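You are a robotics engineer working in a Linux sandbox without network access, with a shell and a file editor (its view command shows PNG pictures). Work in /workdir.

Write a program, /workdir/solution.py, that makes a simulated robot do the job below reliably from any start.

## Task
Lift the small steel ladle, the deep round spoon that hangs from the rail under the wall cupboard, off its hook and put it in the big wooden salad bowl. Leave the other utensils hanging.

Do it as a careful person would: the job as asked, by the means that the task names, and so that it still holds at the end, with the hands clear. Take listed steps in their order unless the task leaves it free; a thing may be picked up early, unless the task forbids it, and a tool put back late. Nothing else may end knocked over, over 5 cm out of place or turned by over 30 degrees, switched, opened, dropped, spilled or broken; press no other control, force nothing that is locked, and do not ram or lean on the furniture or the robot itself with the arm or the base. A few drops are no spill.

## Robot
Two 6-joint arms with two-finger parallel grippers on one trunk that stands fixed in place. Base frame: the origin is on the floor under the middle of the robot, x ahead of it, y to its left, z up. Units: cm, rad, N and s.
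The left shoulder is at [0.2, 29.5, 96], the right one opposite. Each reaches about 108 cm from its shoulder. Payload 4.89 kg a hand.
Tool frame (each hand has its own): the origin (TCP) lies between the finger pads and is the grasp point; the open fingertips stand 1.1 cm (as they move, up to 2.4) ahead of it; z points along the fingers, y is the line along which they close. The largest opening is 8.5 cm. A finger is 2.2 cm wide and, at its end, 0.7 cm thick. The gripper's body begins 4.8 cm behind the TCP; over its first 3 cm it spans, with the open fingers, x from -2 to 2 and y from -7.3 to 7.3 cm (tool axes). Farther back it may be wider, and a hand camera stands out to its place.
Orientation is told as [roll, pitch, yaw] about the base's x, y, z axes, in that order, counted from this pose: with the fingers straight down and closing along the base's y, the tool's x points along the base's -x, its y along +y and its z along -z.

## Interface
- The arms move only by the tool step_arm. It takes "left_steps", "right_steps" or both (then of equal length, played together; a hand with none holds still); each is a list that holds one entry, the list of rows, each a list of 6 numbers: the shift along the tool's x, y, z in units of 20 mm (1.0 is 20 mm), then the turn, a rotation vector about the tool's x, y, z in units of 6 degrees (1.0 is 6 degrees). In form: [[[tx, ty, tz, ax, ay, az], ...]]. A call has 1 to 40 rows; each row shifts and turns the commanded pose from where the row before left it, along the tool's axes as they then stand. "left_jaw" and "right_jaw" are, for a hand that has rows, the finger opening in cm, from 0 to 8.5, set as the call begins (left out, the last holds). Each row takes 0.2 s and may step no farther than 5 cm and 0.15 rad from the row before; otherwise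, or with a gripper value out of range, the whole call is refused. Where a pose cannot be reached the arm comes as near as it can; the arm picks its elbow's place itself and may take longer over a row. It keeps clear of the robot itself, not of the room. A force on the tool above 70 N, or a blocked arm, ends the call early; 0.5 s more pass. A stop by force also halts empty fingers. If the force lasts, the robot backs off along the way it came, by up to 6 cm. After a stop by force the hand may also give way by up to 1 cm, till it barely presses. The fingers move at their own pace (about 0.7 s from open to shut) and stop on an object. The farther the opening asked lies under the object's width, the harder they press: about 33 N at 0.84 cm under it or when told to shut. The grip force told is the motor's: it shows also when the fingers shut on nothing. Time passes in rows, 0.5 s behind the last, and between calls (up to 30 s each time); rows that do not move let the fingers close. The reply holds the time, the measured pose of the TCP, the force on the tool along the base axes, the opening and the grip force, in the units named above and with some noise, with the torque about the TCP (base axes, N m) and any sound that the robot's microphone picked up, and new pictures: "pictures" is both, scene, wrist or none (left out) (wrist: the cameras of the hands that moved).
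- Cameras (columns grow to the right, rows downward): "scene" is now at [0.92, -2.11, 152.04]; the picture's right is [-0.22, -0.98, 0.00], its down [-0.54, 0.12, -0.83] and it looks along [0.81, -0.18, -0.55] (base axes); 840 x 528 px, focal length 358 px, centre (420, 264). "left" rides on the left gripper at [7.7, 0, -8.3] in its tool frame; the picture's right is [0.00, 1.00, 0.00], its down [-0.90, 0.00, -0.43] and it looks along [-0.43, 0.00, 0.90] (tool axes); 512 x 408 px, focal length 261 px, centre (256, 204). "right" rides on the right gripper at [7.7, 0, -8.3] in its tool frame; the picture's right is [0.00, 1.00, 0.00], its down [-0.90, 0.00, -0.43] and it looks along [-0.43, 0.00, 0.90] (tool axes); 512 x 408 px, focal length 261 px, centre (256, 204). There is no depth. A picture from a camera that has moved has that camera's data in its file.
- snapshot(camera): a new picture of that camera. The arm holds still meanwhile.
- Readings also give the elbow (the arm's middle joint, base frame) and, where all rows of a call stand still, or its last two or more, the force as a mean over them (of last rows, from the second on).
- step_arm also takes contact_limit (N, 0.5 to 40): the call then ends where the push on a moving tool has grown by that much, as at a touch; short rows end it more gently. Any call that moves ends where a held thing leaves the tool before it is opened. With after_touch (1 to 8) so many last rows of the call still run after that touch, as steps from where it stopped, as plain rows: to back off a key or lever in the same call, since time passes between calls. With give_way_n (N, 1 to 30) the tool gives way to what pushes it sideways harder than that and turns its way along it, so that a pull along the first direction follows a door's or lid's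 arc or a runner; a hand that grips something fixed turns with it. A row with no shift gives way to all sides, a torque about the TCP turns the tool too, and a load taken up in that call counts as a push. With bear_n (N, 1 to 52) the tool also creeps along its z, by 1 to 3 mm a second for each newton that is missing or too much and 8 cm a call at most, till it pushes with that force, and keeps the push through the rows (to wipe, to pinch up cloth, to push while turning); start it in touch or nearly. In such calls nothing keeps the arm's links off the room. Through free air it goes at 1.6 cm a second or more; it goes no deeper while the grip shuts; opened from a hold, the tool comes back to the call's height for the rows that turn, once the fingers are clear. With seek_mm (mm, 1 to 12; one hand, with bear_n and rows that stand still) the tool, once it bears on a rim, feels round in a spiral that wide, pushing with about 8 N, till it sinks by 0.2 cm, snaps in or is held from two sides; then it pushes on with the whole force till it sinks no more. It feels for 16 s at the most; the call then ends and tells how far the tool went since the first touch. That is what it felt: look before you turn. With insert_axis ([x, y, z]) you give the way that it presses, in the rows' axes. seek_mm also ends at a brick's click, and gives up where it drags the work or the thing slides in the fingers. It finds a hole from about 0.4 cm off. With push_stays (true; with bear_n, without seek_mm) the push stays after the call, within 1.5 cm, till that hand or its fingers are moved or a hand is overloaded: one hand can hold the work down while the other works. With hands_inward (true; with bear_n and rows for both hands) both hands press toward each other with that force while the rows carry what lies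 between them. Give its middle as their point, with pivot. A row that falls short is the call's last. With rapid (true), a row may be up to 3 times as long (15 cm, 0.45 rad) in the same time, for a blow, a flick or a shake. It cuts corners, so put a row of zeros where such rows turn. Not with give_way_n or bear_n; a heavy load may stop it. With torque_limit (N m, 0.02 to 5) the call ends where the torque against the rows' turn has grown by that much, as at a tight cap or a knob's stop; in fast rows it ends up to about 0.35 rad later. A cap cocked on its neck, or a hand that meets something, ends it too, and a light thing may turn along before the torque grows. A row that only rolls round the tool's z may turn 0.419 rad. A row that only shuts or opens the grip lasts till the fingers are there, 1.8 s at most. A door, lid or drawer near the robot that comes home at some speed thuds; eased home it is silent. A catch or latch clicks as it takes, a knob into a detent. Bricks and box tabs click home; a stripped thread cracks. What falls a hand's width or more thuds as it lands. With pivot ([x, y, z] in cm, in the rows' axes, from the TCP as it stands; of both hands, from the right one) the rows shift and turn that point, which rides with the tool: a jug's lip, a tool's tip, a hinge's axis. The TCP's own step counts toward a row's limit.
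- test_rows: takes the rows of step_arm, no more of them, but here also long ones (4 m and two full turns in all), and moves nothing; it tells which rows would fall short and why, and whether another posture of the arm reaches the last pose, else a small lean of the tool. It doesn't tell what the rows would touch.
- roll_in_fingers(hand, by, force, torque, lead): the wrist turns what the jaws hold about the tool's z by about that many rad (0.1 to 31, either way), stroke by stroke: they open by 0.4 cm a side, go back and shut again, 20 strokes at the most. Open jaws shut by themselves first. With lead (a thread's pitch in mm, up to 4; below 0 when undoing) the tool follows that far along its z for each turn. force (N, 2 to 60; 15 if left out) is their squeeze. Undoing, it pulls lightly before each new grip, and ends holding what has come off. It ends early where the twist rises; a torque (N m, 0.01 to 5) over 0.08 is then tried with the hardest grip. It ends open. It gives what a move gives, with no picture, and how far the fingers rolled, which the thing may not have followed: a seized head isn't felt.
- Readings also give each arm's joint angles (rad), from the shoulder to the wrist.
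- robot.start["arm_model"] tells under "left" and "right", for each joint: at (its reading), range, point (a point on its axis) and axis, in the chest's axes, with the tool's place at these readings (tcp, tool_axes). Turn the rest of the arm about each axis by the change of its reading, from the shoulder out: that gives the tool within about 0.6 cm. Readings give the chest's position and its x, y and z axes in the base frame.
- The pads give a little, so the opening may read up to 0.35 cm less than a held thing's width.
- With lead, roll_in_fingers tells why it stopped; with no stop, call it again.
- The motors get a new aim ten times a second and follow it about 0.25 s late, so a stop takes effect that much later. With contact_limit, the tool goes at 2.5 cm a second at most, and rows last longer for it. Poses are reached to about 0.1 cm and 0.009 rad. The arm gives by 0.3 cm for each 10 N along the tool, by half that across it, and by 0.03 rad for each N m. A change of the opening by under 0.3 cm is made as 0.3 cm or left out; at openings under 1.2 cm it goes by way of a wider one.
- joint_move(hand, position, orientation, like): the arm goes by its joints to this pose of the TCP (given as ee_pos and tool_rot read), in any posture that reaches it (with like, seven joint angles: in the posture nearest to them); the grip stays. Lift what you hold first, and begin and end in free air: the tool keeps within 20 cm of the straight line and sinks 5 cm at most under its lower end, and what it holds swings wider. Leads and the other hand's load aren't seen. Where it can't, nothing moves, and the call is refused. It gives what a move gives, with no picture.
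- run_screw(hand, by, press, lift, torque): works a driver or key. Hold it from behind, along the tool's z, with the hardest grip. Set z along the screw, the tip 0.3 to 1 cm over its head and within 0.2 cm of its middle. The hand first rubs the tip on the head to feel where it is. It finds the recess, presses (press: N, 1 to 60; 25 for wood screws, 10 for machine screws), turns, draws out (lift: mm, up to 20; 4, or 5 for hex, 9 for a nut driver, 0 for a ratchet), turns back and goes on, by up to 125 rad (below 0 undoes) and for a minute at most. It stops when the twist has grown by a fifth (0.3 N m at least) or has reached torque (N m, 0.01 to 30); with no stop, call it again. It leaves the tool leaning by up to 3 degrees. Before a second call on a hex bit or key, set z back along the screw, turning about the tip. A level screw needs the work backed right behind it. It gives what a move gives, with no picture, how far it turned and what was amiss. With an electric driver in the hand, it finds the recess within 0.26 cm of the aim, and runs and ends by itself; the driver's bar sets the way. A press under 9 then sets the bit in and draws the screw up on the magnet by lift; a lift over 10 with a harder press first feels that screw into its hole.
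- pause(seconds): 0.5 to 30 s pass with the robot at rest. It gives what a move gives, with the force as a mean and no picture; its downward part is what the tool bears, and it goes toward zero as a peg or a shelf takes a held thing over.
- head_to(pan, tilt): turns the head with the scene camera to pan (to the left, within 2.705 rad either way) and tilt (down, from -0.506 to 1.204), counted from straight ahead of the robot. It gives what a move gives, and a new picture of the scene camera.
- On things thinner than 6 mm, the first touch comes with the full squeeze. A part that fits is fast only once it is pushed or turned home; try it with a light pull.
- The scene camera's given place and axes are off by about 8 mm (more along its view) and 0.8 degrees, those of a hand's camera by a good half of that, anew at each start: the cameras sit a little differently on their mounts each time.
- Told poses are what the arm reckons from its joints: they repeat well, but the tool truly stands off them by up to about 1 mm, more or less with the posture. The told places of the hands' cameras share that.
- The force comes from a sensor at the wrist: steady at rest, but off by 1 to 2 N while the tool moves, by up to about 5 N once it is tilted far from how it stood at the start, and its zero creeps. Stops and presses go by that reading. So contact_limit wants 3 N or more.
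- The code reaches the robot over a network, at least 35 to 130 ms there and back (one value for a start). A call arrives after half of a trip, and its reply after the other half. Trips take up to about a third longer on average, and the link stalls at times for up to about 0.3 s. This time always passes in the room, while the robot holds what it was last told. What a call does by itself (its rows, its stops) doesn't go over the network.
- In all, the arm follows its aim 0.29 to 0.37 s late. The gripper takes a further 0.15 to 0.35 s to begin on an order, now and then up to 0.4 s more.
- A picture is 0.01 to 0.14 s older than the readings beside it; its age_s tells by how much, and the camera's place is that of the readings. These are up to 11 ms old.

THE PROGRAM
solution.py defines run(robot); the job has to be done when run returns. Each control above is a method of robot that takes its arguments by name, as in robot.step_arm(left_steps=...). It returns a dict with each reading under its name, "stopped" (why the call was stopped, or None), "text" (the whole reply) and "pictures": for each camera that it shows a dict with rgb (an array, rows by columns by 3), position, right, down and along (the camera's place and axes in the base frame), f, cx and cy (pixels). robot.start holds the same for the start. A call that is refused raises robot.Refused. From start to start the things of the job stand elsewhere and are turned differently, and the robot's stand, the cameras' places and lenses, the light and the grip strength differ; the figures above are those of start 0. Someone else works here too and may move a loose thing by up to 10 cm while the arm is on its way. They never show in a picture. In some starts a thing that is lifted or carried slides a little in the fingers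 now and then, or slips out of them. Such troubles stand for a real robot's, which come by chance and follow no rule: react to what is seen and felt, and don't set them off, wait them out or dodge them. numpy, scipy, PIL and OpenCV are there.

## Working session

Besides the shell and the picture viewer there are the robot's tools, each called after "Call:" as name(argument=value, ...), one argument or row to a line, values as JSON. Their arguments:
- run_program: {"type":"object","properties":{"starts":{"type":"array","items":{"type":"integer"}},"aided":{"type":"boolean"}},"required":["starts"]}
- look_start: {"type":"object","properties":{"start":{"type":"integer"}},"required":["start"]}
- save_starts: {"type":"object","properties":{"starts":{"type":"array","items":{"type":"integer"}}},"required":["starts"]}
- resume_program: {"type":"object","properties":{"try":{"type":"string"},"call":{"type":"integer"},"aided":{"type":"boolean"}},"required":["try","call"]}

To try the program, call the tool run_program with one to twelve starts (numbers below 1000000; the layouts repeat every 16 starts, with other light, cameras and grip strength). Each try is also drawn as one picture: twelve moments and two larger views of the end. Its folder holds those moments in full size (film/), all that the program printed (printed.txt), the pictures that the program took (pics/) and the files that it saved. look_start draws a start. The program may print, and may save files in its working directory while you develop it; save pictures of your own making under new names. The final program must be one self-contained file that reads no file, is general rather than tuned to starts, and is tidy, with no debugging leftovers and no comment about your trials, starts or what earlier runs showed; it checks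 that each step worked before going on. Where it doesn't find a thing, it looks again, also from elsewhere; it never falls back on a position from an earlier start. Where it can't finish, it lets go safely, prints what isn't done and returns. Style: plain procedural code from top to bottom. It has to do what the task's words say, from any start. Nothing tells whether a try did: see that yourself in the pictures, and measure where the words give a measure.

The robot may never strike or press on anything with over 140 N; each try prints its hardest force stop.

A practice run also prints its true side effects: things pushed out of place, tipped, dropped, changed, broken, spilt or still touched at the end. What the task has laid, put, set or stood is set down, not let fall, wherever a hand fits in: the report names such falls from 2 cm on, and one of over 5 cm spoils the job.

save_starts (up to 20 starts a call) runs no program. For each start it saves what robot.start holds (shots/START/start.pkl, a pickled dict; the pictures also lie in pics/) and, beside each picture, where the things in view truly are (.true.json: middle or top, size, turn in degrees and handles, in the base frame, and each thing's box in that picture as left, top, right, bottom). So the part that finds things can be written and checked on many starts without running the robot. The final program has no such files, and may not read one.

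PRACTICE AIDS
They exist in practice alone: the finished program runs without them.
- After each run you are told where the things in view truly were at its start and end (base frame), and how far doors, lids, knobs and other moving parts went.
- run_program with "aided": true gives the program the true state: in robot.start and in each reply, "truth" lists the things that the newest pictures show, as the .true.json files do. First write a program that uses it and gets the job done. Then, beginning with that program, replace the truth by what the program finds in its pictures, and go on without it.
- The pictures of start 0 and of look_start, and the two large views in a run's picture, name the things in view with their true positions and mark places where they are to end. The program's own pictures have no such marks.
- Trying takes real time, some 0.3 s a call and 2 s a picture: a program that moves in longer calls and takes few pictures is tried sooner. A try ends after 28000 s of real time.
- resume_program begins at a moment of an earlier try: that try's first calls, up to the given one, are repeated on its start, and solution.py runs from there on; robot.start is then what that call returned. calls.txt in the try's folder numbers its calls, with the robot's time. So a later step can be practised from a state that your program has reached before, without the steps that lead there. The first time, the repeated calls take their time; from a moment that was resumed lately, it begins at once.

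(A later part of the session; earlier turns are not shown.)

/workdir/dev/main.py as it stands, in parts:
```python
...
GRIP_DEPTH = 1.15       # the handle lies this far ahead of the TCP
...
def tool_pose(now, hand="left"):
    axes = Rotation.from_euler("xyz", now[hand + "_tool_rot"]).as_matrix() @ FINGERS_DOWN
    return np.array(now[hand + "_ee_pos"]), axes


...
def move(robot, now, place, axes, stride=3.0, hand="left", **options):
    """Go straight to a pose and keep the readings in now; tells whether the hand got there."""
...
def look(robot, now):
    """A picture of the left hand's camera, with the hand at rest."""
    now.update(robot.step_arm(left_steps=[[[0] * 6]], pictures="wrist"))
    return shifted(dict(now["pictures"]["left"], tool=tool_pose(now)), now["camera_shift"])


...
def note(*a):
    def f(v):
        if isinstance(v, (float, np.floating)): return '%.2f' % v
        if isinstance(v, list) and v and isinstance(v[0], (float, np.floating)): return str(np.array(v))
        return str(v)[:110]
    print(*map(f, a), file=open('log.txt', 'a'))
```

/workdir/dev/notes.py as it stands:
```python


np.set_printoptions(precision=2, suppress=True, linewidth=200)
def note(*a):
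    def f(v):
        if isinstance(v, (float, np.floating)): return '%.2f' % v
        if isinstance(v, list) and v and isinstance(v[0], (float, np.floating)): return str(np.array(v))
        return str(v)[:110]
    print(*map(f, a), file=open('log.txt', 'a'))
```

```bash
cd /workdir/dev; ls; cat build.sh; cat motion_part.py
```

```text
build.sh
creep.py
desc.py
drop1.py
e1.py
e2.py
e3.py
e4.py
e5.py
kin.py
lib.py
m0.png
m1.png
m2.png
m3.png
main.py
motion_part.py
notes.py
per.py
skew.py
t.py
t2.py
t3.py
t4.py
vis.py
vision_part.py
z.png
z2.png
#!/bin/bash
# dev build: with notes;  "final": notes stripped
cd /workdir/dev
if [ "$1" = final ]; then cat vision_part.py motion_part.py | grep -v '^ *note(' > ../solution.py
else cat vision_part.py motion_part.py notes.py $1 > ../solution.py; fi
cat vision_part.py motion_part.py notes.py > main.py
# ---------------------------------------------------------------- moves

def need(condition, trouble):
    if not condition:
        raise RuntimeError(trouble)


def aim(pitch, yaw=0):
    """Tool axes: pitch 0 is fingers down, -90 is fingers ahead with the camera below."""
    return turn("yz", [pitch, yaw]) @ FINGERS_DOWN


def tool_pose(now, hand="left"):
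    axes = Rotation.from_euler("xyz", now[hand + "_tool_rot"]).as_matrix() @ FINGERS_DOWN
    return np.array(now[hand + "_ee_pos"]), axes


def rows_between(start, end, stride):
    shift = (end[0] - start[0]) @ start[1]
    swing = Rotation.from_matrix(start[1].T @ end[1]).as_rotvec()
    n = int(max(np.linalg.norm(shift) / stride, np.linalg.norm(swing) / 0.12)) + 1
    return [np.r_[Rotation.from_rotvec(-swing * i / n).apply(shift) / n / 2, np.degrees(swing) / n / 6].tolist()
            for i in range(n)]


def move(robot, now, place, axes, stride=3.0, hand="left", **options):
    """Go straight to a pose and keep the readings in now; tells whether the hand got there."""
    rows = rows_between(tool_pose(now, hand), (np.array(place), axes), stride)
    for i in range(0, len(rows), 40):
        now.update(robot.step_arm(**{hand + "_steps": [rows[i:i + 40]]}, **options))
        note("move", hand, np.array(place), tool_pose(now, hand)[0], now[hand + "_contact_force"], now[hand + "_width"], now[hand + "_gripper_force"], now["stopped"])
        if now["stopped"]:
            return False
    return np.linalg.norm(tool_pose(now, hand)[0] - place) < 0.8


def travel(robot, now, place, axes, stride=3.0, **options):
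    """A move through free air, which has to arrive."""
    need(move(robot, now, place, axes, stride, **options), f"the arm didn't get to {np.round(place)}")


def set_jaw(robot, now, opening):
    now.update(robot.step_arm(left_steps=[[[0] * 6] * 3], left_jaw=opening))
    note("jaw", opening, now["left_width"], now["left_gripper_force"], now["stopped"])


def holding(now):
    return 0.25 < now["left_width"] < 1.5


def look(robot, now):
    """A picture of the left hand's camera, with the hand at rest."""
    now.update(robot.step_arm(left_steps=[[[0] * 6]], pictures="wrist"))
    return shifted(dict(now["pictures"]["left"], tool=tool_pose(now)), now["camera_shift"])


def withdraw(robot, now):
    """Take the hand out from under the cupboard, or up out of the bowl, and park it."""
    (x, y, z), tool = tool_pose(now)
    if tool[0, 2] > 0.9:
        travel(robot, now, [min(x, 62), y, min(z, 121)], tool, 2)
        travel(robot, now, OVER_COUNTER, aim(-40))
    elif z < 112:
        travel(robot, now, [x, y, 113], tool, 2)
    travel(robot, now, LEFT_PARK, FINGERS_DOWN, left_jaw=8.5)


def survey(robot, now, find, hand_views=()):
    """Look for a thing with the head in several directions, then with the hand from other places."""
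    for pan, tilt in HEAD_VIEWS:
        found = find(robot.head_to(pan=pan, tilt=tilt)["pictures"]["scene"])
        if found is not None:
            return found
    for place, pitch in hand_views:
        travel(robot, now, place, aim(pitch))
        found = find(look(robot, now))
        withdraw(robot, now)
        if found is not None:
            return found
    return None


# ---------------------------------------------------------------- the job

def measure_ladle(robot, now, rough):
    """Close in on the hanging ladle with open fingers; gives the pictures and its pose, or None."""
    travel(robot, now, OVER_COUNTER, aim(-40))
    for offset in ([-28, 3, -1], [-32, 7, -4], [-25, 5, 0]):
        travel(robot, now, rough + GRIP_POINT + offset, aim(-90))
        pics = [look(robot, now)]
        place = find_hanging_ladle(pics[0], rough, [12, 7, 7])
        if place is not None:
            break
    else:
        return None
    travel(robot, now, place + GRIP_POINT + [-15, 1, 0], aim(-90))
    pics.append(look(robot, now))
    shift = camera_shift(pics)
    now["camera_shift"] = now["camera_shift"] + shift
    pics = [shifted(pic, shift) for pic in pics]
    place = find_hanging_ladle(pics[1], place, [4, 3, 3])
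    if place is None:
        return None
    place, axes, quality = refine_ladle(pics, place, np.eye(3), [0.8, 0.2, 0.3], [1, 1, 3])
    return (pics, place, axes) if quality > 0.2 else None


def squarest_grip(robot, now, point):
    """Tool axes as square to the handle as the arm's reach allows: askew, the thin handle rolls over."""
    for yaw in range(0, -11, -1):
        tool = aim(-90, yaw)
        farthest = point - GRIP_DEPTH * tool[:, 2] + [0.5, 0, 0.55]
        if "every row is in reach" in robot.test_rows(left_steps=[rows_between(tool_pose(now), (farthest, tool), 4)]):
            break
    note("yaw", yaw)
    return tool


def grip_ladle(robot, now, pics, place, axes):
    """Pinch the handle by its edges; gives the ladle's pose in the tool's frame, or None."""
    tool = squarest_grip(robot, now, place + axes @ GRIP_POINT)
    set_jaw(robot, now, 4)
    travel(robot, now, place + axes @ GRIP_POINT - [7, 0, 0], tool, 2)
    place, axes, quality = refine_ladle(pics + [look(robot, now)], place, axes, [0.3, 0.1, 0.1], [1, 1, 2])
    grip = place + axes @ GRIP_POINT - GRIP_DEPTH * tool[:, 2]
    if quality < 0.2 or not move(robot, now, grip, tool, 0.5, contact_limit=6):
        return None
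    set_jaw(robot, now, 0)
    if 0.6 < now["left_width"] < 1.1:
        return tool.T @ (place - grip), tool.T
    set_jaw(robot, now, 4)
    return None


def unhook(robot, now, held):
    """Lead the ring over the hook's prong and back from the rail; if it catches, hang it back."""
    grip, tool = tool_pose(now)
    way = grip + np.array([[0, 0, 0], [0, 0, 0.55], [-2.1, 0, 2.3], [-5, 0, 2.3]])
    for i in range(1, len(way)):
        if not move(robot, now, way[i], tool, 0.3, contact_limit=8):
            break
    else:
        after = held_ladle(look(robot, now), *held)
        ring_lag = tool[0] @ (after[0] - held[0] + (after[1] - held[1]) @ RING_MIDDLE)
        note("lag", ring_lag)
        if holding(now) and ring_lag < 2:
            move(robot, now, grip + [-10, -0.5, -3], tool, 1.5)
            move(robot, now, grip + [-24, 0, -4], tool, 2)
            return after
    if holding(now):
        for place in way[i - 1::-1]:
            move(robot, now, place, tool, 0.3, contact_limit=8)
    set_jaw(robot, now, 4)
    return None


def resting_pose(bowl, held):
    """The tool's pose at which the held ladle lies in the bowl."""
    tool = turn("y", REST_PITCH) @ held[1].T
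    return bowl + REST_OFFSET - tool @ held[0], tool


def lay_in_bowl(robot, now, held, bowl):
    """Lower the ladle till it touches the bowl's floor; bowl and grip are measured anew for each go."""
    for _ in range(6):
        rest, tool = resting_pose(bowl, held)
        arrived = holding(now) and move(robot, now, rest + [0, 0, 21], tool, 2)
        if not holding(now):
            return
        need(arrived, "the way to the bowl is blocked")
        pic = look(robot, now)
        held = held_ladle(pic, *held)
        rough = survey(robot, now, find_bowl)
        expected, bowl = bowl, bowl if rough is None else rough
        seen = find_bowl(pic, bowl, [5, 5, 3], 1, 0.12)
        bowl = bowl if seen is None else seen
        if (rough is None and seen is None) or np.linalg.norm(bowl - expected) > 4:
            continue
        rest, tool = resting_pose(bowl, held)
        if move(robot, now, rest + [0, 0, 12], tool, 2):
            move(robot, now, rest - [0, 0, 2.5], tool, 0.4, contact_limit=3)
        place = tool_pose(now)[0]
        note("touch", place - rest)
        if holding(now) and now["stopped"] and place[2] - rest[2] < 1.5:
            return
        move(robot, now, [*place[:2], rest[2] + 14], tool, 2)
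    need(not holding(now), "the ladle couldn't be lowered onto the bowl's floor")


def give_up(robot, now):
    """Set the ladle down where it is, if it is held, and clear the hand."""
    place, tool = tool_pose(now)
    if holding(now):
        move(robot, now, [*place[:2], 85], tool, 0.4, contact_limit=4)
        set_jaw(robot, now, 3)
    withdraw(robot, now)


def do_job(robot, now):
    travel(robot, now, RIGHT_PARK, FINGERS_DOWN, hand="right")
    withdraw(robot, now)
    for _ in range(4):
        bowl = survey(robot, now, find_bowl, COUNTER_VIEWS)
        need(bowl is not None, "the bowl isn't to be seen")
        rough = survey(robot, now, find_hanging_ladle, RAIL_VIEWS)
        need(rough is not None, "the ladle is neither on its hook nor in the bowl")
        measured = measure_ladle(robot, now, rough)
        held = measured and grip_ladle(robot, now, *measured)
        held = held and unhook(robot, now, held)
        if held:
            lay_in_bowl(robot, now, held, bowl)
            set_jaw(robot, now, 3)
        withdraw(robot, now)
        if survey(robot, now, bowl_is_filled, COUNTER_VIEWS):
            return
    raise RuntimeError("the ladle couldn't be taken off its hook")


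def run(robot):
    now = dict(robot.start, camera_shift=np.zeros(3))
    try:
        do_job(robot, now)
        print("Done: the ladle lies in the bowl.")
    except (RuntimeError, robot.Refused) as trouble:
        print(f"Not done: the ladle isn't laid in the bowl ({trouble}).")
        try:
            give_up(robot, now)
        except (RuntimeError, robot.Refused) as trouble:
            print(f"Not done: the hand isn't parked ({trouble}).")
```

```bash
cd /workdir/dev; cat vision_part.py; cat notes.py; cat skew.py; cat desc.py; ls ../runs | tail -40
```

```text
"""Take the small steel ladle off its hook and lay it in the wooden salad bowl (left arm)."""
import cv2
import numpy as np
from scipy.spatial.transform import Rotation

FINGERS_DOWN = np.diag([-1.0, 1.0, -1.0])
LEFT_PARK, RIGHT_PARK, OVER_COUNTER = [34, 38, 128], [28, -42, 135], [48, 22, 124]
HEAD_VIEWS = [(0.05, 0.52), (-0.25, 0.4), (0.35, 0.7)]           # pan, tilt
RAIL_VIEWS = [([52, 14, 122], -90), ([50, 24, 120], -80)]        # place and pitch of the hand
COUNTER_VIEWS = [([45, 12, 126], 0), ([45, 28, 126], 0)]

# Ladle frame: origin in the middle of the cup's rim, axes as the base's while it hangs.
CUP_RADIUS, CUP_TILT = 3.28, 43
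HANDLE = np.array([[2.4, 0.27, 2.4], [2.0, 0.35, 4.75], [1.55, 0.44, 7.25],
                   [1.2, 0.54, 10.75], [1.0, 0.55, 14.25]])   # x, half width, z
RING_MIDDLE = np.array([0.9, 0.0, 15.35])
GRIP_POINT = np.array([2.0, 0.0, 4.75])
GRIP_DEPTH = 1.15       # the handle lies this far ahead of the TCP
BOWL_RADIUS = 13.9
REST_PITCH = 66         # from hanging to lying with the ring on the bowl's wall
REST_OFFSET = np.array([-3.1, 0.0, -7.75])   # the cup from the middle of the bowl's rim


def turn(axes, degrees):
    return Rotation.from_euler(axes, degrees, degrees=True).as_matrix()


def circle(radius, n):
    """Points of a circle and, as every outline here, points a little farther along it."""
    a = np.linspace(0, 2 * np.pi, n, endpoint=False)
    return radius * np.array([np.c_[np.cos(a + e), np.sin(a + e), 0 * a] for e in (0, 0.003)])


def polyline(corners, n):
    corners = np.array(corners, float)
    s = np.r_[0, np.cumsum(np.linalg.norm(np.diff(corners, axis=0), axis=1))]
    at = (np.arange(n) + 0.5) / n * s[-1]
    return np.array([np.transpose([np.interp(at + e, s, c) for c in corners.T]) for e in (0, 0.01)])


def placed(shape, places, turns):
    return np.einsum("kij,enj->ekni", turns, shape, optimize=True) + places[None, :, None]


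CUP_PLANE = turn("y", -CUP_TILT)
RIM = circle(CUP_RADIUS, 40) @ CUP_PLANE.T
LADLE_EDGES = np.concatenate([RIM, polyline(HANDLE, 16), polyline(HANDLE * [1, -1, 1], 16),
                              circle(1, 12)[..., [2, 0, 1]] * [0, 0.6, 1] + RING_MIDDLE], 1)
SPINE = polyline(HANDLE[:4] * [1, 0, 1], 10)[0, 1:]
LADLE_IN_OUT = np.array([np.r_[circle(2.7, 20)[0] @ CUP_PLANE.T, SPINE, SPINE],
                         np.r_[circle(3.9, 20)[0] @ CUP_PLANE.T, SPINE + [0, 1, 0], SPINE - [0, 1, 0]]])


# ---------------------------------------------------------------- pictures

def project(pic, points):
    d = points - pic["position"]
    depth = np.maximum(d @ pic["along"], 0.5)
    return np.stack([pic["cx"] + pic["f"] * (d @ pic["right"]) / depth,
                     pic["cy"] + pic["f"] * (d @ pic["down"]) / depth], -1)


def sample(image, uv):
    """Values of an image at a (guesses, points, 2) array of pixels; zero outside of it."""
    return cv2.remap(image, (uv - 0.5).astype(np.float32), None, cv2.INTER_LINEAR)


def log_image(pic, blur):
    return cv2.GaussianBlur(np.log(pic["rgb"].astype(np.float32) + 20), (0, 0), blur)


def slopes(pic, blur):
    image = log_image(pic, blur)
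    return [cv2.Sobel(image, -1, a, 1 - a) * (blur / 3) for a in (1, 0)]


def slope_at(pic, grads, outline):
    """The picture's slope across and along an outline, for each colour."""
    uv = project(pic, outline[0])
    t = project(pic, outline[1]) - uv
    t = (t / (np.linalg.norm(t, axis=-1, keepdims=True) + 1e-9)).astype(np.float32)
    gx, gy = (sample(g, uv) for g in grads)
    return gx * t[..., 1:] - gy * t[..., :1], gx * t[..., :1] + gy * t[..., 1:]


def edge_match(pic, grads, outline, soft=0.4):
    across, along = (np.linalg.norm(s, axis=-1) for s in slope_at(pic, grads, outline))
    return (across - along) / (across + along + soft)


def climb(score, x, spread, rounds=12, n=200):
    """Maximum of a score near x, by drawing ever closer guesses round the best so far."""
    rng = np.random.default_rng(0)
    x, cov = np.array(x, float), np.diag(np.square(spread))
    for _ in range(rounds):
        guesses = np.vstack([x, rng.multivariate_normal(x, cov, n)])
        values = score(guesses)
        best = guesses[np.argsort(-values)[:n // 10]]
        x, cov = best[0], 0.3 * cov + 0.7 * (best - best[0]).T @ (best - best[0]) / len(best)
    return x, values.max()


def grid(middle, reach, step):
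    axes = [np.arange(m - r, m + r + 1e-6, s) for m, r, s in zip(middle, reach, step)]
    return np.stack(np.meshgrid(*axes), -1).reshape(-1, len(axes))


def peaks(score, guesses, where, apart, n):
    """The n best guesses that lie apart from each other."""
    values = np.concatenate([score(g) for g in np.array_split(guesses, len(guesses) // 4000 + 1)])
    found = []
    for _ in range(n):
        i = values.argmax()
        found.append(guesses[i])
        values[np.linalg.norm(where - where[i], axis=-1) < apart] = -np.inf
    return found


def camera_shift(pics):
    """How far the hand's camera sits off its told place, from the open finger pads (tool axes)."""
    parts = []
    for side in (-1, 1):
        y = side * 4.25
        parts += [polyline([[-0.95, y, -2.1], [-0.95, y, 0.7]][::side], 12),
                  polyline([[-0.6, y, 1.1], [0.6, y, 1.1]][::side], 10),
                  polyline([[0.95, y + side * 0.12, 1.1], [0.95, y + side * 0.6, 1.1]][::side], 8)]
    pads = np.concatenate(parts, 1)
    shift = np.zeros(3)
    for blur, spread in ((3, 0.4), (1, 0.1)):
        grads = [slopes(pic, blur) for pic in pics]

        def score(shifts):
            total = 0
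            for pic, g in zip(pics, grads):
                outline = (pads[:, None] - shifts[None, :, None]) @ pic["tool"][1].T + pic["tool"][0]
                across, along = (s.mean(-1) for s in slope_at(pic, g, outline))
                total += ((across - abs(along)) / (abs(across) + abs(along) + 0.3)).mean(-1)
            return total / len(pics)
        shift, quality = climb(score, shift, [spread] * 3, n=400)
    return shift if quality > 0.25 else np.zeros(3)


def shifted(pic, shift):
    return dict(pic, position=pic["position"] + pic["tool"][1] @ shift)


def ladle_edge_match(pic, grads, places, turns):
    match = edge_match(pic, grads, placed(LADLE_EDGES, places, turns))
    rim, left, right, ring = (np.maximum(m.mean(-1), 0.01) for m in np.split(match, [40, 56, 72], -1))
    return rim ** 0.45 * (left * right) ** 0.25 * (ring + 0.1) ** 0.05


def ladle_tint_match(pic, tint, places, turns):
    inside, outside = (sample(tint, project(pic, q)) for q in placed(LADLE_IN_OUT, places, turns))
    match = np.clip((outside - inside) / 0.15, -1, 1)
    cup, left, right = (np.maximum(m.mean(-1), 0.01) for m in np.split(match, [20, 29], -1))
    return cup ** 0.5 * (left * right) ** 0.25


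def find_hanging_ladle(pic, middle=(92, 0, 118), reach=(20, 45, 15)):
    """Place of a steel cup under an upright handle, before the green tiles, or None."""
    tint = log_image(pic, 0.7) @ np.float32([-1, 1, 0])
    grads, upright = slopes(pic, 0.8), np.eye(3)[None]
    guesses = grid(middle, reach, [4, 0.4, 0.6])
    found = []
    for guess in peaks(lambda g: ladle_tint_match(pic, tint, g, upright), guesses, project(pic, guesses), 16, 3):
        ray = guess - pic["position"]
        axes = np.array([ray / 25, 0.3 * pic["right"], 0.3 * pic["down"]])
        x, quality = climb(lambda x: ladle_tint_match(pic, tint, guess + x @ axes, upright)
                           * ladle_edge_match(pic, grads, guess + x @ axes, upright), [0, 0, 0], [1, 1, 1])
        found.append((quality, guess + x @ axes))
    quality, place = max(found, key=lambda f: f[0])
    note("hanging", quality, place, sorted(f[0] for f in found))
    return place if quality > 0.11 else None


def refine_ladle(pics, place, axes, shift_spread, turn_spread):
    """Fit the ladle's outline to the pictures; gives its place, its axes and the fit's quality."""
    x = np.zeros(6)
    for blur, share in ((3, 1), (1.5, 0.4), (0.8, 0.15)):
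        grads = [slopes(pic, blur) for pic in pics]

        def score(x):
            turns = Rotation.from_rotvec(x[:, 3:], degrees=True).as_matrix() @ axes
            return np.mean([ladle_edge_match(pic, g, place + x[:, :3], turns) for pic, g in zip(pics, grads)], 0)
        x, quality = climb(score, x, share * np.r_[shift_spread, turn_spread], rounds=15)
    note("refine", quality, place + x[:3], x)
    return place + x[:3], Rotation.from_rotvec(x[3:], degrees=True).as_matrix() @ axes, quality


def held_ladle(pic, place, axes):
    """Refit the ladle's pose in the tool's frame by its rim; it can slide and swing between the pads."""
    origin, tool = pic["tool"]

    def poses(x):
        swing = turn("yx", x[:, 3:])
        return swing @ place + x[:, :3], swing @ axes

    def score(x):
        places, turns = poses(x)
        return edge_match(pic, grads, placed(RIM, places @ tool.T + origin, tool @ turns)).mean(-1)
    grads = slopes(pic, 3)
    guesses = grid([0] * 5, [2.4, 0, 1.6, 36, 0], [0.2, 1, 0.2, 3, 1])
    fits = []
    for x in [np.zeros(5)] + peaks(score, guesses, guesses * [1, 1, 1, 0.1, 0], 0.8, 3):
        for blur, share in ((3, 1), (1.2, 0.3)):
            grads = slopes(pic, blur)
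            x, quality = climb(score, x, share * np.array([0.2, 0.1, 0.2, 2, 2]))
        fits.append((quality - 0.02 * np.linalg.norm(x * [1, 3, 1, 0.1, 0.1]), x))
    quality, x = max(fits, key=lambda f: f[0])
    note("held", quality, x, [f[0] for f in fits])
    return [v[0] for v in poses(x[None])] if quality > 0.28 else [place, axes]


def woodiness(pic):
    """About 1 where the picture has the bowl's yellow-brown, 0 elsewhere."""
    r, g, b = np.moveaxis(log_image(pic, 1.0), -1, 0)
    return np.clip((g - b - 0.12) / 0.15, 0, 1) * np.clip((r - g) / 0.08, 0, 1)


def find_bowl(pic, middle=(55, 5, 97), reach=(30, 40, 6), step=2, least=0.5):
    """Middle of the bowl's rim, or None."""
    wood = woodiness(pic)
    ring = circle(1, 90)[0]

    def score(places, band):
        inner, outer = (project(pic, places[:, None] + ring * (BOWL_RADIUS + d)) for d in (-band, band))
        return (sample(wood, inner) * sample(1 - 1.5 * wood, outer)).mean(-1)
    guesses = grid(middle, reach, [step] * 3)
    place = peaks(lambda g: score(g, step), guesses, guesses, 1, 1)[0]
    for band in (0.6, 0.2):
        place, _ = climb(lambda g: score(g, band), place, [band] * 3)
    quality = score(place[None], 0.8)[0]
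    note("bowl", quality, place)
    return place if quality > least else None


def bowl_is_filled(pic):
    """Whether something that isn't wood shows inside the bowl; None where the bowl isn't seen."""
    bowl = find_bowl(pic)
    if bowl is None:
        return None
    inside = grid([0, 0, 0], [BOWL_RADIUS, BOWL_RADIUS, 0], [0.25] * 3)
    inside = inside[np.linalg.norm(inside, axis=1) < BOWL_RADIUS - 1.1]
    share = sample(np.float32(woodiness(pic) < 0.3), project(pic, bowl + inside[None])).mean()
    note("filled", share * 100)
    return share > 0.015




np.set_printoptions(precision=2, suppress=True, linewidth=200)
def note(*a):
    def f(v):
        if isinstance(v, (float, np.floating)): return '%.2f' % v
        if isinstance(v, list) and v and isinstance(v[0], (float, np.floating)): return str(np.array(v))
        return str(v)[:110]
    print(*map(f, a), file=open('log.txt', 'a'))

squarest_grip=lambda *a: aim(-90,-8)

def run(robot):
    now = dict(robot.start, camera_shift=np.zeros(3))
    p,R=tool_pose(now)
    def show(pic=False):
        q,Q=tool_pose(now)
        print('%.0fs'%now['time'],q,'w%.2f'%now['left_width'],now['left_contact_force'],(now['stopped'] or '')[:70])
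    move(robot,now,p+[0,0,8],R,3)
    move(robot,now,[52,-7,110],R,3); show()
    for z in (100,96,94,93,92,91,90,89):
        move(robot,now,[52,-7,z],R,0.4,contact_limit=3); show()
        if now['left_width']<.2 or now['stopped']: print(now['text'][-200:]); break
    robot.head_to(pan=2.5,tilt=-0.4)
010_start8008
010_start9009
011_start32
011_start33
011_start34
011_start35
011_start36
011_start37
011_start38
011_start39
011_start40
011_start41
011_start42
011_start43
012_start32
012_start45
012_start46
012_start47
012_start48
012_start50
012_start64
012_start66
012_start80
012_start82
013_start1
013_start14
013_start3
013_start5
013_start6
014_start66
015_start66
016_start66
017_start14
017_start17
017_start20
017_start21
017_start23
017_start24
017_start25
017_start26
```

```bash
cd /workdir/runs; ls 012_start66 012_start66/*/ ; cat 012_start66/calls.txt; cat 012_start66/log.txt | tail -30
```

```text
012_start66:
calls.txt
film
film.png
log.txt
pics
printed.txt
solution.py

012_start66/film/:
00_0s.png
01_5s.png
02_8s.png
03_14s.png
04_21s.png
05_27s.png
06_39s.png
07_44s.png
08_47s.png
09_54s.png
10_64s.png
11_64s.png

012_start66/pics/:
000_left.json
000_left.png
000_right.json
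000_right.png
000_scene.json
000_scene.png
004_scene.json
004_scene.png
005_scene.json
005_scene.png
009_left.json
009_left.png
011_left.json
011_left.png
023_left.json
023_left.png
031_left.json
031_left.png
037_left.json
037_left.png
038_scene.json
038_scene.png
047_scene.json
047_scene.png
1 2.7 s step_arm
2 5.1 s step_arm
3 6.3 s head_to
4 7.5 s head_to
5 10.3 s step_arm
6 13.9 s step_arm
7 14.9 s step_arm
8 16.4 s step_arm
9 17.3 s step_arm
10 18.0 s test_rows
11 18.1 s test_rows
12 18.2 s test_rows
13 18.3 s test_rows
14 18.4 s test_rows
15 18.4 s test_rows
16 18.5 s test_rows
17 18.6 s test_rows
18 20.8 s step_arm
19 22.5 s step_arm
20 23.5 s step_arm
21 27.0 s step_arm
22 28.9 s step_arm
23 30.1 s step_arm
24 32.9 s step_arm
25 35.6 s step_arm
26 36.6 s step_arm
27 38.6 s step_arm
28 40.9 s step_arm
29 44.3 s step_arm
30 45.2 s step_arm
31 46.6 s head_to
32 48.5 s step_arm
33 54.0 s step_arm
34 55.9 s step_arm
35 57.7 s step_arm
36 59.4 s step_arm
37 62.8 s step_arm
38 63.9 s head_to
hanging 0.39 [ 97.55  -4.65 116.54] [0.02 0.06 0.39]
move left [ 84.55  -3.65 121.29] [ 84.56  -3.72 121.31] [ 0.4 -3.7  1.2] 8.51 0.00 None
hanging 0.43 [ 97.22  -4.86 116.09] [0.43 0.43 0.43]
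refine 0.43 [ 97.63  -4.88 116.15] [ 0.41 -0.02  0.07  0.01 -1.47 -0.1 ]
yaw -7
jaw 4 3.99 0.00 None
move left [ 92.51  -4.88 120.95] [ 92.53  -4.88 120.95] [-0.1 -3.3  1.2] 3.99 0.00 None
refine 0.41 [ 97.55  -4.86 116.13] [-0.08  0.02 -0.02 -0.    0.7   0.6 ]
move left [ 98.34  -4.7  120.91] [ 98.31  -4.72 121.  ] [ 0.6 -3.6  1.4] 3.99 0.00 None
jaw 0 0.76 30.90 None
move left [ 98.32  -4.73 121.52] [ 98.35  -4.72 121.42] [ 0.2 -4.   0.5] 0.76 31.00 None
move left [ 96.22  -4.73 123.27] [ 96.22  -4.8  123.29] [ 1.2 -4.2  0.5] 0.76 31.20 None
move left [ 93.32  -4.73 123.27] [ 93.3   -4.73 123.29] [ 0.8 -3.6  0.7] 0.76 30.70 None
held 0.43 [ 0.03 -0.1   0.04  0.88  2.01] [0.43 0.43 0.23 0.32]
lag 0.19
move left [ 88.32  -5.23 117.97] [ 88.31  -5.23 117.95] [ 0.2 -3.9  1.1] 0.76 30.70 None
move left [ 74.32  -4.73 116.97] [ 74.35  -4.65 117.  ] [ 1.1 -3.8  0.6] 0.76 30.20 None
move left [ 57.65  12.41 111.11] [ 57.73  12.53 111.12] [ 0.9 -1.4  0.2] 0.76 30.60 None
held 0.40 [ 0.02 -0.04 -0.15  0.03 -0.21] [0.4  0.35 0.32 0.33]
bowl 0.71 [56.04 12.16 96.56]
bowl 0.27 [56.01 12.83 97.04]
move left [ 57.69  13.12 102.43] [ 57.69  13.04 102.5 ] [ 0.5 -1.   1. ] 0.76 30.80 None
move left [57.69 13.12 87.93] [57.64 13.04 92.59] [ 0.6 -1.2  0.8] 0.00 23.70 stopped in row 25 (left hand): the held thing left the tool; the commanded pose is now the measured one
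touch [-0.05 -0.08  2.16]
move left [ 57.64  13.04 104.43] [ 57.61  13.05 104.37] [ 0.4 -1.2  0.4] 0.00 24.80 None
jaw 3 3.00 0.00 None
move left [ 57.61  13.05 113.  ] [ 57.6   13.04 112.98] [ 0.2 -1.2 -0.1] 3.00 0.10 None
move left [ 34  38 128] [ 34.    38.05 127.96] [ 0.6 -0.5 -0.2] 8.48 0.10 None
bowl 0.81 [56.1  12.16 96.56]
filled 5.04
```

View /workdir/runs/012_start66/film.png

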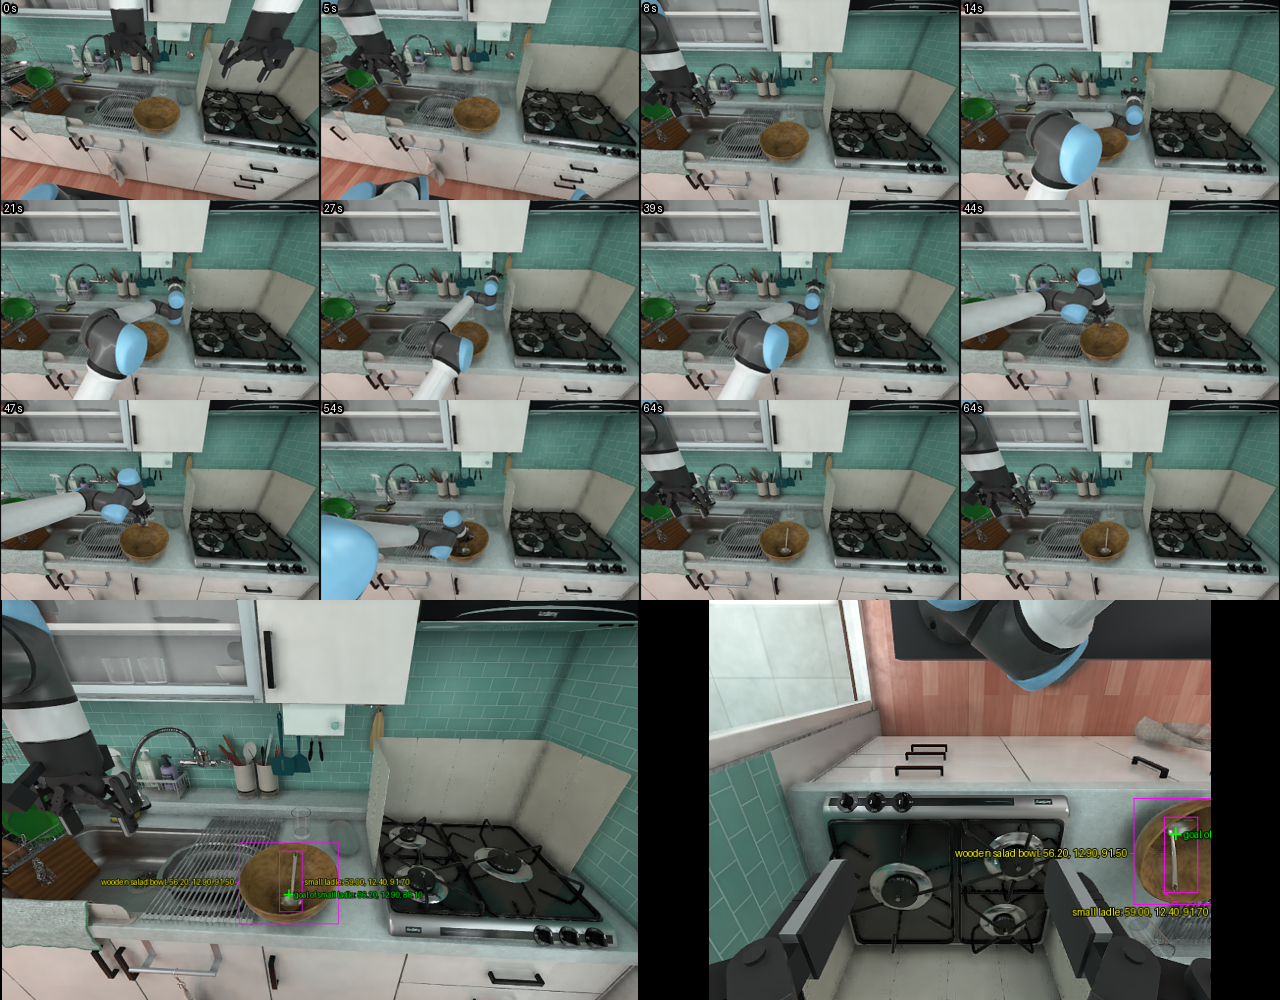

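View /workdir/runs/012_start66/pics/037_left.png

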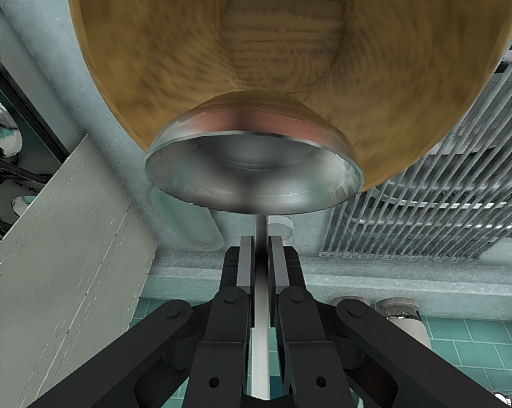

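```bash
cd /workdir/dev; cat > desc2.py <<'E'

def run(robot):
    now = dict(robot.start, camera_shift=np.zeros(3))
    p,R=tool_pose(now)
    def show():
        q,Q=tool_pose(now)
        print('%.0fs'%now['time'],q,'w%.2f'%now['left_width'],now['left_contact_force'],now['left_moment'],now['left_elbow'],np.round(now['left_joint angles'],2),(now['stopped'] or '')[:70])
    show()
    for z in (98,96,95,94.5,94,93.5,93,92.5,92,91.5,91,90.5):
        move(robot,now,[57.69,13.12,z],R,0.4,contact_limit=3); show()
        look(robot,now)
        if now['left_width']<.2 or now['stopped']: break
    robot.head_to(pan=2.5,tilt=-0.4)
E
./build.sh desc2.py
```

```text
(no output)
```

Call:
resume_program(
  try="012_start66",
  call=32,
)

```text
start 66: the program ran to its end; ended at 80 s after 25 calls; force stops 0; side effects: ladle is still touched; picture: runs/018_start66/film.png
truly, at the start (base frame, cm): small ladle middle [97.5, -4.8, 122.6], turned -90.0 degrees; wooden salad bowl middle [56.2, 12.9, 91.5], turned -87.0 degrees
truly, at the end (base frame, cm): small ladle middle [58.8, 12.8, 92.0], turned -86.0 degrees; wooden salad bowl middle [56.2, 12.9, 91.5], turned -87.0 degrees; ninth rack link middle [73.1, 23.5, 86.4], turned to -0.0 degrees (shut 0.0, open 85.0); eighth rack link middle [73.1, 26.8, 86.4], turned to -0.0 degrees (shut 0.0, open 85.0); seventh rack link middle [73.1, 30.1, 86.4], turned to 0.0 degrees (shut 0.0, open 85.0); sixth rack link middle [73.1, 33.4, 86.4], turned to -0.0 degrees (shut 0.0, open 85.0); fifth rack link middle [73.1, 36.8, 86.4], turned to -0.0 degrees (shut 0.0, open 85.0); drinking glass middle [87.5, 12.9, 92.0], turned -90.0 degrees; fourth rack link middle [73.1, 40.1, 86.4], turned to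 0.0 degrees (shut 0.0, open 85.0); first screen leaf middle [75.4, -14.0, 105.5], turned to 0.0 degrees (shut 0.0, open 165.0); steel washing-up basin middle [76.2, 46.8, 73.2], turned -90.0 degrees; left pan support middle [72.5, -29.2, 92.1], turned -90.0 degrees
truly, parts that move: ninth rack link turns from 0 (shut) to 85 (open) degrees: -0 at the start, -0 to -0 on the way, -0 at the end; eighth rack link turns from 0 (shut) to 85 (open) degrees: -0 at the start, -0 to -0 on the way, -0 at the end; seventh rack link turns from 0 (shut) to 85 (open) degrees: 0 at the start, 0 to 0 on the way, 0 at the end; sixth rack link turns from 0 (shut) to 85 (open) degrees: -0 at the start, -0 to -0 on the way, -0 at the end; first screen leaf turns from 0 (shut) to 165 (open) degrees: 0 at the start, 0 to 0 on the way, 0 at the end; fifth rack link turns from 0 (shut) to 85 (open) degrees: -0 at the start, -0 to -0 on the way, -0 at the end; fourth rack link turns from 0 (shut) to 85 (open) degrees: 0 at the start, 0 to 0 on the way, 0 at the end; third rack link turns from 0 (shut) to 85 (open) degrees: 0 at the start, 0 to 0 on the way, 0 at the end
48s [ 57.68  13.06 102.49] w0.76 [0.5, -1.1, 1.0] [0.15, 0.13, 0.07] [9.39, 40.22, 138.29] [0.3  0.09 0.   1.96 2.5  1.61 0.27] 
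52s [57.64 13.2  97.88] w0.76 [-0.1, -1.2, 0.2] [0.17, 0.03, 0.1] [11.9, 39.5, 137.99] [0.3  0.15 0.   2.03 2.63 1.61 0.27] 
54s [57.68 13.1  96.01] w0.76 [0.2, -0.9, 0.1] [0.12, 0.06, 0.07] [13.11, 39.07, 137.79] [0.3  0.18 0.   2.06 2.68 1.61 0.27] 
57s [57.67 13.19 95.06] w0.76 [0.6, -1.8, 0.2] [0.24, 0.11, 0.12] [13.7, 38.9, 137.68] [0.3  0.2  0.   2.07 2.71 1.61 0.27] 
59s [57.69 13.07 94.49] w0.76 [0.2, -1.5, 0.9] [0.21, 0.1, 0.1] [14.2, 38.69, 137.61] [0.3  0.21 0.   2.07 2.72 1.61 0.27] 
61s [57.68 13.13 94.03] w0.76 [0.3, -1.3, 0.4] [0.17, 0.06, 0.09] [14.5, 38.71, 137.51] [0.3  0.22 0.   2.08 2.74 1.61 0.27] 
63s [57.72 13.13 93.45] w0.76 [0.4, -1.7, 0.3] [0.22, 0.09, 0.1] [14.89, 38.51, 137.39] [0.3  0.23 0.   2.08 2.75 1.61 0.27] 
65s [57.72 13.14 92.95] w0.76 [0.6, -1.5, 0.3] [0.2, 0.11, 0.1] [15.3, 38.4, 137.31] [0.3  0.24 0.   2.09 2.77 1.61 0.27] 
67s [57.65 13.12 92.54] w0.76 [0.5, -1.6, 0.6] [0.22, 0.12, 0.12] [15.51, 38.33, 137.3] [0.3  0.24 0.   2.09 2.78 1.61 0.27] 
69s [57.66 13.11 91.97] w0.76 [0.1, -1.7, 0.6] [0.23, 0.06, 0.11] [16.0, 38.19, 137.1] [0.3  0.25 0.   2.1  2.79 1.61 0.27] 
72s [57.7  13.11 91.57] w0.76 [0.2, -1.2, 0.5] [0.15, 0.07, 0.09] [16.31, 38.11, 137.09] [0.3  0.26 0.   2.1  2.81 1.61 0.27] 
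74s [57.71 13.1  90.96] w0.76 [-0.2, -1.2, 0.2] [0.17, 0.0, 0.09] [16.82, 37.98, 136.9] [0.3  0.27 0.   2.11 2.82 1.61 0.27] 
76s [57.72 13.1  90.6 ] w0.76 [1.0, -1.3, 2.2] [0.17, 0.16, 0.09] [17.0, 37.9, 136.79] [0.3  0.28 0.   2.11 2.83 1.61 0.27]
```

```bash
cd /workdir/dev; cat > fA.py <<'E'

HEAD_VIEWS = []
E
./build.sh fA.py
```

```text
(no output)
```

Call:
run_program(
  starts=[1,2,7,12],
)

```text
start 1: the program ran to its end; ended at 82 s after 37 calls; force stops 0; side effects: none; picture: runs/019_start1/film.png
truly, at the start (base frame, cm): small ladle middle [87.5, 0.2, 122.6], turned -90.0 degrees; wooden salad bowl middle [47.0, 9.0, 91.5], turned -90.0 degrees; first screen leaf middle [65.4, -9.0, 105.5], turned to 0.0 degrees (shut 0.0, open 165.0); paper towel box door middle [72.6, 12.0, 134.3], turned to 0.0 degrees (shut 0.0, open 100.0)
truly, at the end (base frame, cm): small ladle middle [49.6, 9.0, 91.6], turned -90.0 degrees; wooden salad bowl middle [47.0, 9.0, 91.5], turned -90.0 degrees
truly, parts that move: first screen leaf turns from 0 (shut) to 165 (open) degrees: 0 at the start, 0 to 0 on the way, 0 at the end; paper towel box door turns from 0 (shut) to 100 (open) degrees: 0 at the start, 0 to 0 on the way, 0 at the end; silicone tipped tongs arm turns from 0 (shut) to 12 (open) degrees: -0 at the start, -0 to -0 on the way, -0 at the end; ninth rack link turns from 0 (shut) to 85 (open) degrees: -0 at the start, -0 to -0 on the way, -0 at the end; second screen leaf turns from 0 (shut) to 85 (open) degrees: 0 at the start, 0 to 0 on the way, 0 at the end; eighth rack link turns from 0 (shut) to 85 (open) degrees: -0 at the start, -0 to -0 on the way, -0 at the end; seventh rack link turns from 0 (shut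) to 85 (open) degrees: 0 at the start, 0 to 0 on the way, 0 at the end; sixth rack link turns from 0 (shut) to 85 (open) degrees: -0 at the start, -0 to -0 on the way, -0 at the end
Done: the ladle lies in the bowl.

start 2: the program ran to its end; ended at 85 s after 45 calls; force stops 0; side effects: none; picture: runs/019_start2/film.png
truly, at the start (base frame, cm): small ladle middle [97.5, -4.8, 122.6], turned -90.0 degrees; wooden salad bowl middle [56.2, 12.9, 91.5], turned -87.0 degrees
truly, at the end (base frame, cm): small ladle middle [58.8, 13.4, 91.6], turned -85.0 degrees; wooden salad bowl middle [56.2, 12.9, 91.5], turned -87.0 degrees
truly, parts that move: paper towel box door turns from 0 (shut) to 100 (open) degrees: 0 at the start, 0 to 0 on the way, 0 at the end; first screen leaf turns from 0 (shut) to 165 (open) degrees: 0 at the start, 0 to 0 on the way, 0 at the end; ninth rack link turns from 0 (shut) to 85 (open) degrees: -0 at the start, -0 to -0 on the way, -0 at the end; eighth rack link turns from 0 (shut) to 85 (open) degrees: -0 at the start, -0 to -0 on the way, -0 at the end; seventh rack link turns from 0 (shut) to 85 (open) degrees: 0 at the start, 0 to 0 on the way, 0 at the end; sixth rack link turns from 0 (shut) to 85 (open) degrees: -0 at the start, -0 to -0 on the way, -0 at the end; second screen leaf turns from 0 (shut) to 85 (open) degrees: 0 at the start, 0 to 0 on the way, 0 at the end; silicone tipped tongs arm turns from 0 (shut) to 12 (open) degrees: -0 at the start, -0 to -0 on the way, -0 at the end
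Done: the ladle lies in the bowl.

start 7: the program ran to its end; ended at 85 s after 37 calls; force stops 0; side effects: none; picture: runs/019_start7/film.png
truly, at the start (base frame, cm): small ladle middle [92.5, -4.8, 122.6], turned -90.0 degrees; wooden salad bowl middle [57.0, 8.1, 91.5], turned -90.0 degrees; first screen leaf middle [70.4, -14.0, 105.5], turned to 0.0 degrees (shut 0.0, open 165.0); paper towel box door middle [77.6, 6.9, 134.3], turned to 0.0 degrees (shut 0.0, open 100.0)
truly, at the end (base frame, cm): small ladle middle [60.1, 8.1, 91.9], turned -90.0 degrees; wooden salad bowl middle [57.0, 8.1, 91.5], turned -90.0 degrees
truly, parts that move: first screen leaf turns from 0 (shut) to 165 (open) degrees: 0 at the start, 0 to 0 on the way, 0 at the end; paper towel box door turns from 0 (shut) to 100 (open) degrees: 0 at the start, 0 to 0 on the way, 0 at the end; ninth rack link turns from 0 (shut) to 85 (open) degrees: -0 at the start, -0 to -0 on the way, -0 at the end; eighth rack link turns from 0 (shut) to 85 (open) degrees: -0 at the start, -0 to -0 on the way, -0 at the end; seventh rack link turns from 0 (shut) to 85 (open) degrees: 0 at the start, 0 to 0 on the way, 0 at the end; silicone tipped tongs arm turns from 0 (shut) to 12 (open) degrees: -0 at the start, -0 to -0 on the way, -0 at the end; sixth rack link turns from 0 (shut) to 85 (open) degrees: -0 at the start, -0 to -0 on the way, -0 at the end; fifth rack link turns from 0 (shut) to 85 (open) degrees: -0 at the start, -0 to -0 on the way, -0 at the end
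Done: the ladle lies in the bowl.

start 12: the program ran to its end; ended at 80 s after 37 calls; force stops 0; side effects: none; picture: runs/019_start12/film.png
truly, at the start (base frame, cm): small ladle middle [92.5, 0.2, 122.6], turned -90.0 degrees; wooden salad bowl middle [51.0, 11.7, 91.5], turned 95.0 degrees
truly, at the end (base frame, cm): small ladle middle [53.8, 11.5, 91.7], turned -87.0 degrees; wooden salad bowl middle [51.0, 11.7, 91.5], turned 95.0 degrees
truly, parts that move: paper towel box door turns from 0 (shut) to 100 (open) degrees: 0 at the start, 0 to 0 on the way, 0 at the end; first screen leaf turns from 0 (shut) to 165 (open) degrees: 0 at the start, 0 to 0 on the way, 0 at the end; ninth rack link turns from 0 (shut) to 85 (open) degrees: -0 at the start, -0 to -0 on the way, -0 at the end; silicone tipped tongs arm turns from 0 (shut) to 12 (open) degrees: -0 at the start, -0 to -0 on the way, -0 at the end; eighth rack link turns from 0 (shut) to 85 (open) degrees: -0 at the start, -0 to -0 on the way, -0 at the end; second screen leaf turns from 0 (shut) to 85 (open) degrees: 0 at the start, 0 to 0 on the way, 0 at the end; seventh rack link turns from 0 (shut) to 85 (open) degrees: 0 at the start, 0 to 0 on the way, 0 at the end; third screen leaf turns from 0 (shut) to 165 (open) degrees: -0 at the start, -0 to -0 on the way, -0 at the end
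Done: the ladle lies in the bowl.
```

```bash
cd /workdir/runs; for s in 1 2 7 12; do echo == $s; grep -E '^(bowl|hanging|filled|touch|yaw)|left the' 019_start$s/log.txt | cut -c1-150; done
cd ../dev; cat > fB.py <<'E'

_grip = grip_ladle; _n = [0]
def grip_ladle(robot, now, pics, place, axes):
    """first: shut on nothing; second: finger tip meets the handle"""
    global GRIP_DEPTH, move
    _n[0] += 1
    _move = move
    off = {1: [-3, 0, 0], 2: [0, 2.2, 0]}.get(_n[0], [0, 0, 0])
    def m(robot, now, place, axes, stride=3.0, hand="left", **o):
        if o.get("contact_limit") == 6: place = place + off
        return _move(robot, now, place, axes, stride, hand, **o)
    move = m
    r = _grip(robot, now, pics, place, axes)
    move = _move
    note("GRIP", _n[0], r is not None)
    return r
E
./build.sh fB.py
```

```text
== 1
bowl 0.95 [46.86  9.14 96.91]
hanging 0.32 [ 88.37   0.22 116.32] [0.04 0.05 0.32]
hanging 0.40 [ 87.83   0.33 116.4 ] [0.02 0.4  0.4 ]
hanging 0.42 [ 87.3    0.28 116.11] [0.06 0.42 0.42]
yaw 0
bowl 0.31 [46.63  9.05 97.18]
touch [ 0.07 -0.09 -0.48]
bowl 0.95 [46.61  9.08 97.31]
filled 4.35
== 2
bowl 0.99 [56.17 13.41 98.06]
hanging 0.29 [ 96.51  -4.12 116.13] [0.02 0.03 0.29]
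hanging 0.39 [ 96.28  -4.25 116.23] [0.01 0.39 0.39]
hanging 0.39 [ 97.29  -4.56 116.13] [0.04 0.39 0.39]
yaw -8
bowl 0.20 [56.17 13.19 96.91]
touch [-0.13 -0.08 -0.1 ]
bowl 0.98 [56.2  13.09 96.94]
filled 6.57
== 7
bowl 1.00 [57.07  8.1  96.77]
hanging 0.31 [ 91.64  -4.28 116.46] [0.01 0.04 0.31]
hanging 0.44 [ 92.18  -4.77 116.29] [0.01 0.44 0.44]
hanging 0.43 [ 92.16  -4.72 116.18] [0.43 0.43 0.43]
yaw 0
bowl 0.32 [57.27  8.13 96.91]
touch [-0.   -0.05  0.23]
bowl 1.00 [57.05  8.25 97.19]
filled 6.60
== 12
bowl 0.96 [50.62 11.67 96.8 ]
hanging 0.34 [ 92.52   0.31 116.04] [0.03 0.03 0.34]
hanging 0.37 [ 92.73   0.22 116.06] [0.01 0.37 0.37]
hanging 0.41 [ 92.89   0.18 116.22] [0.41 0.41 0.41]
yaw 0
bowl 0.33 [50.85 11.77 97.  ]
touch [-0.01 -0.01  0.12]
bowl 0.96 [50.76 11.64 97.07]
filled 6.03
```

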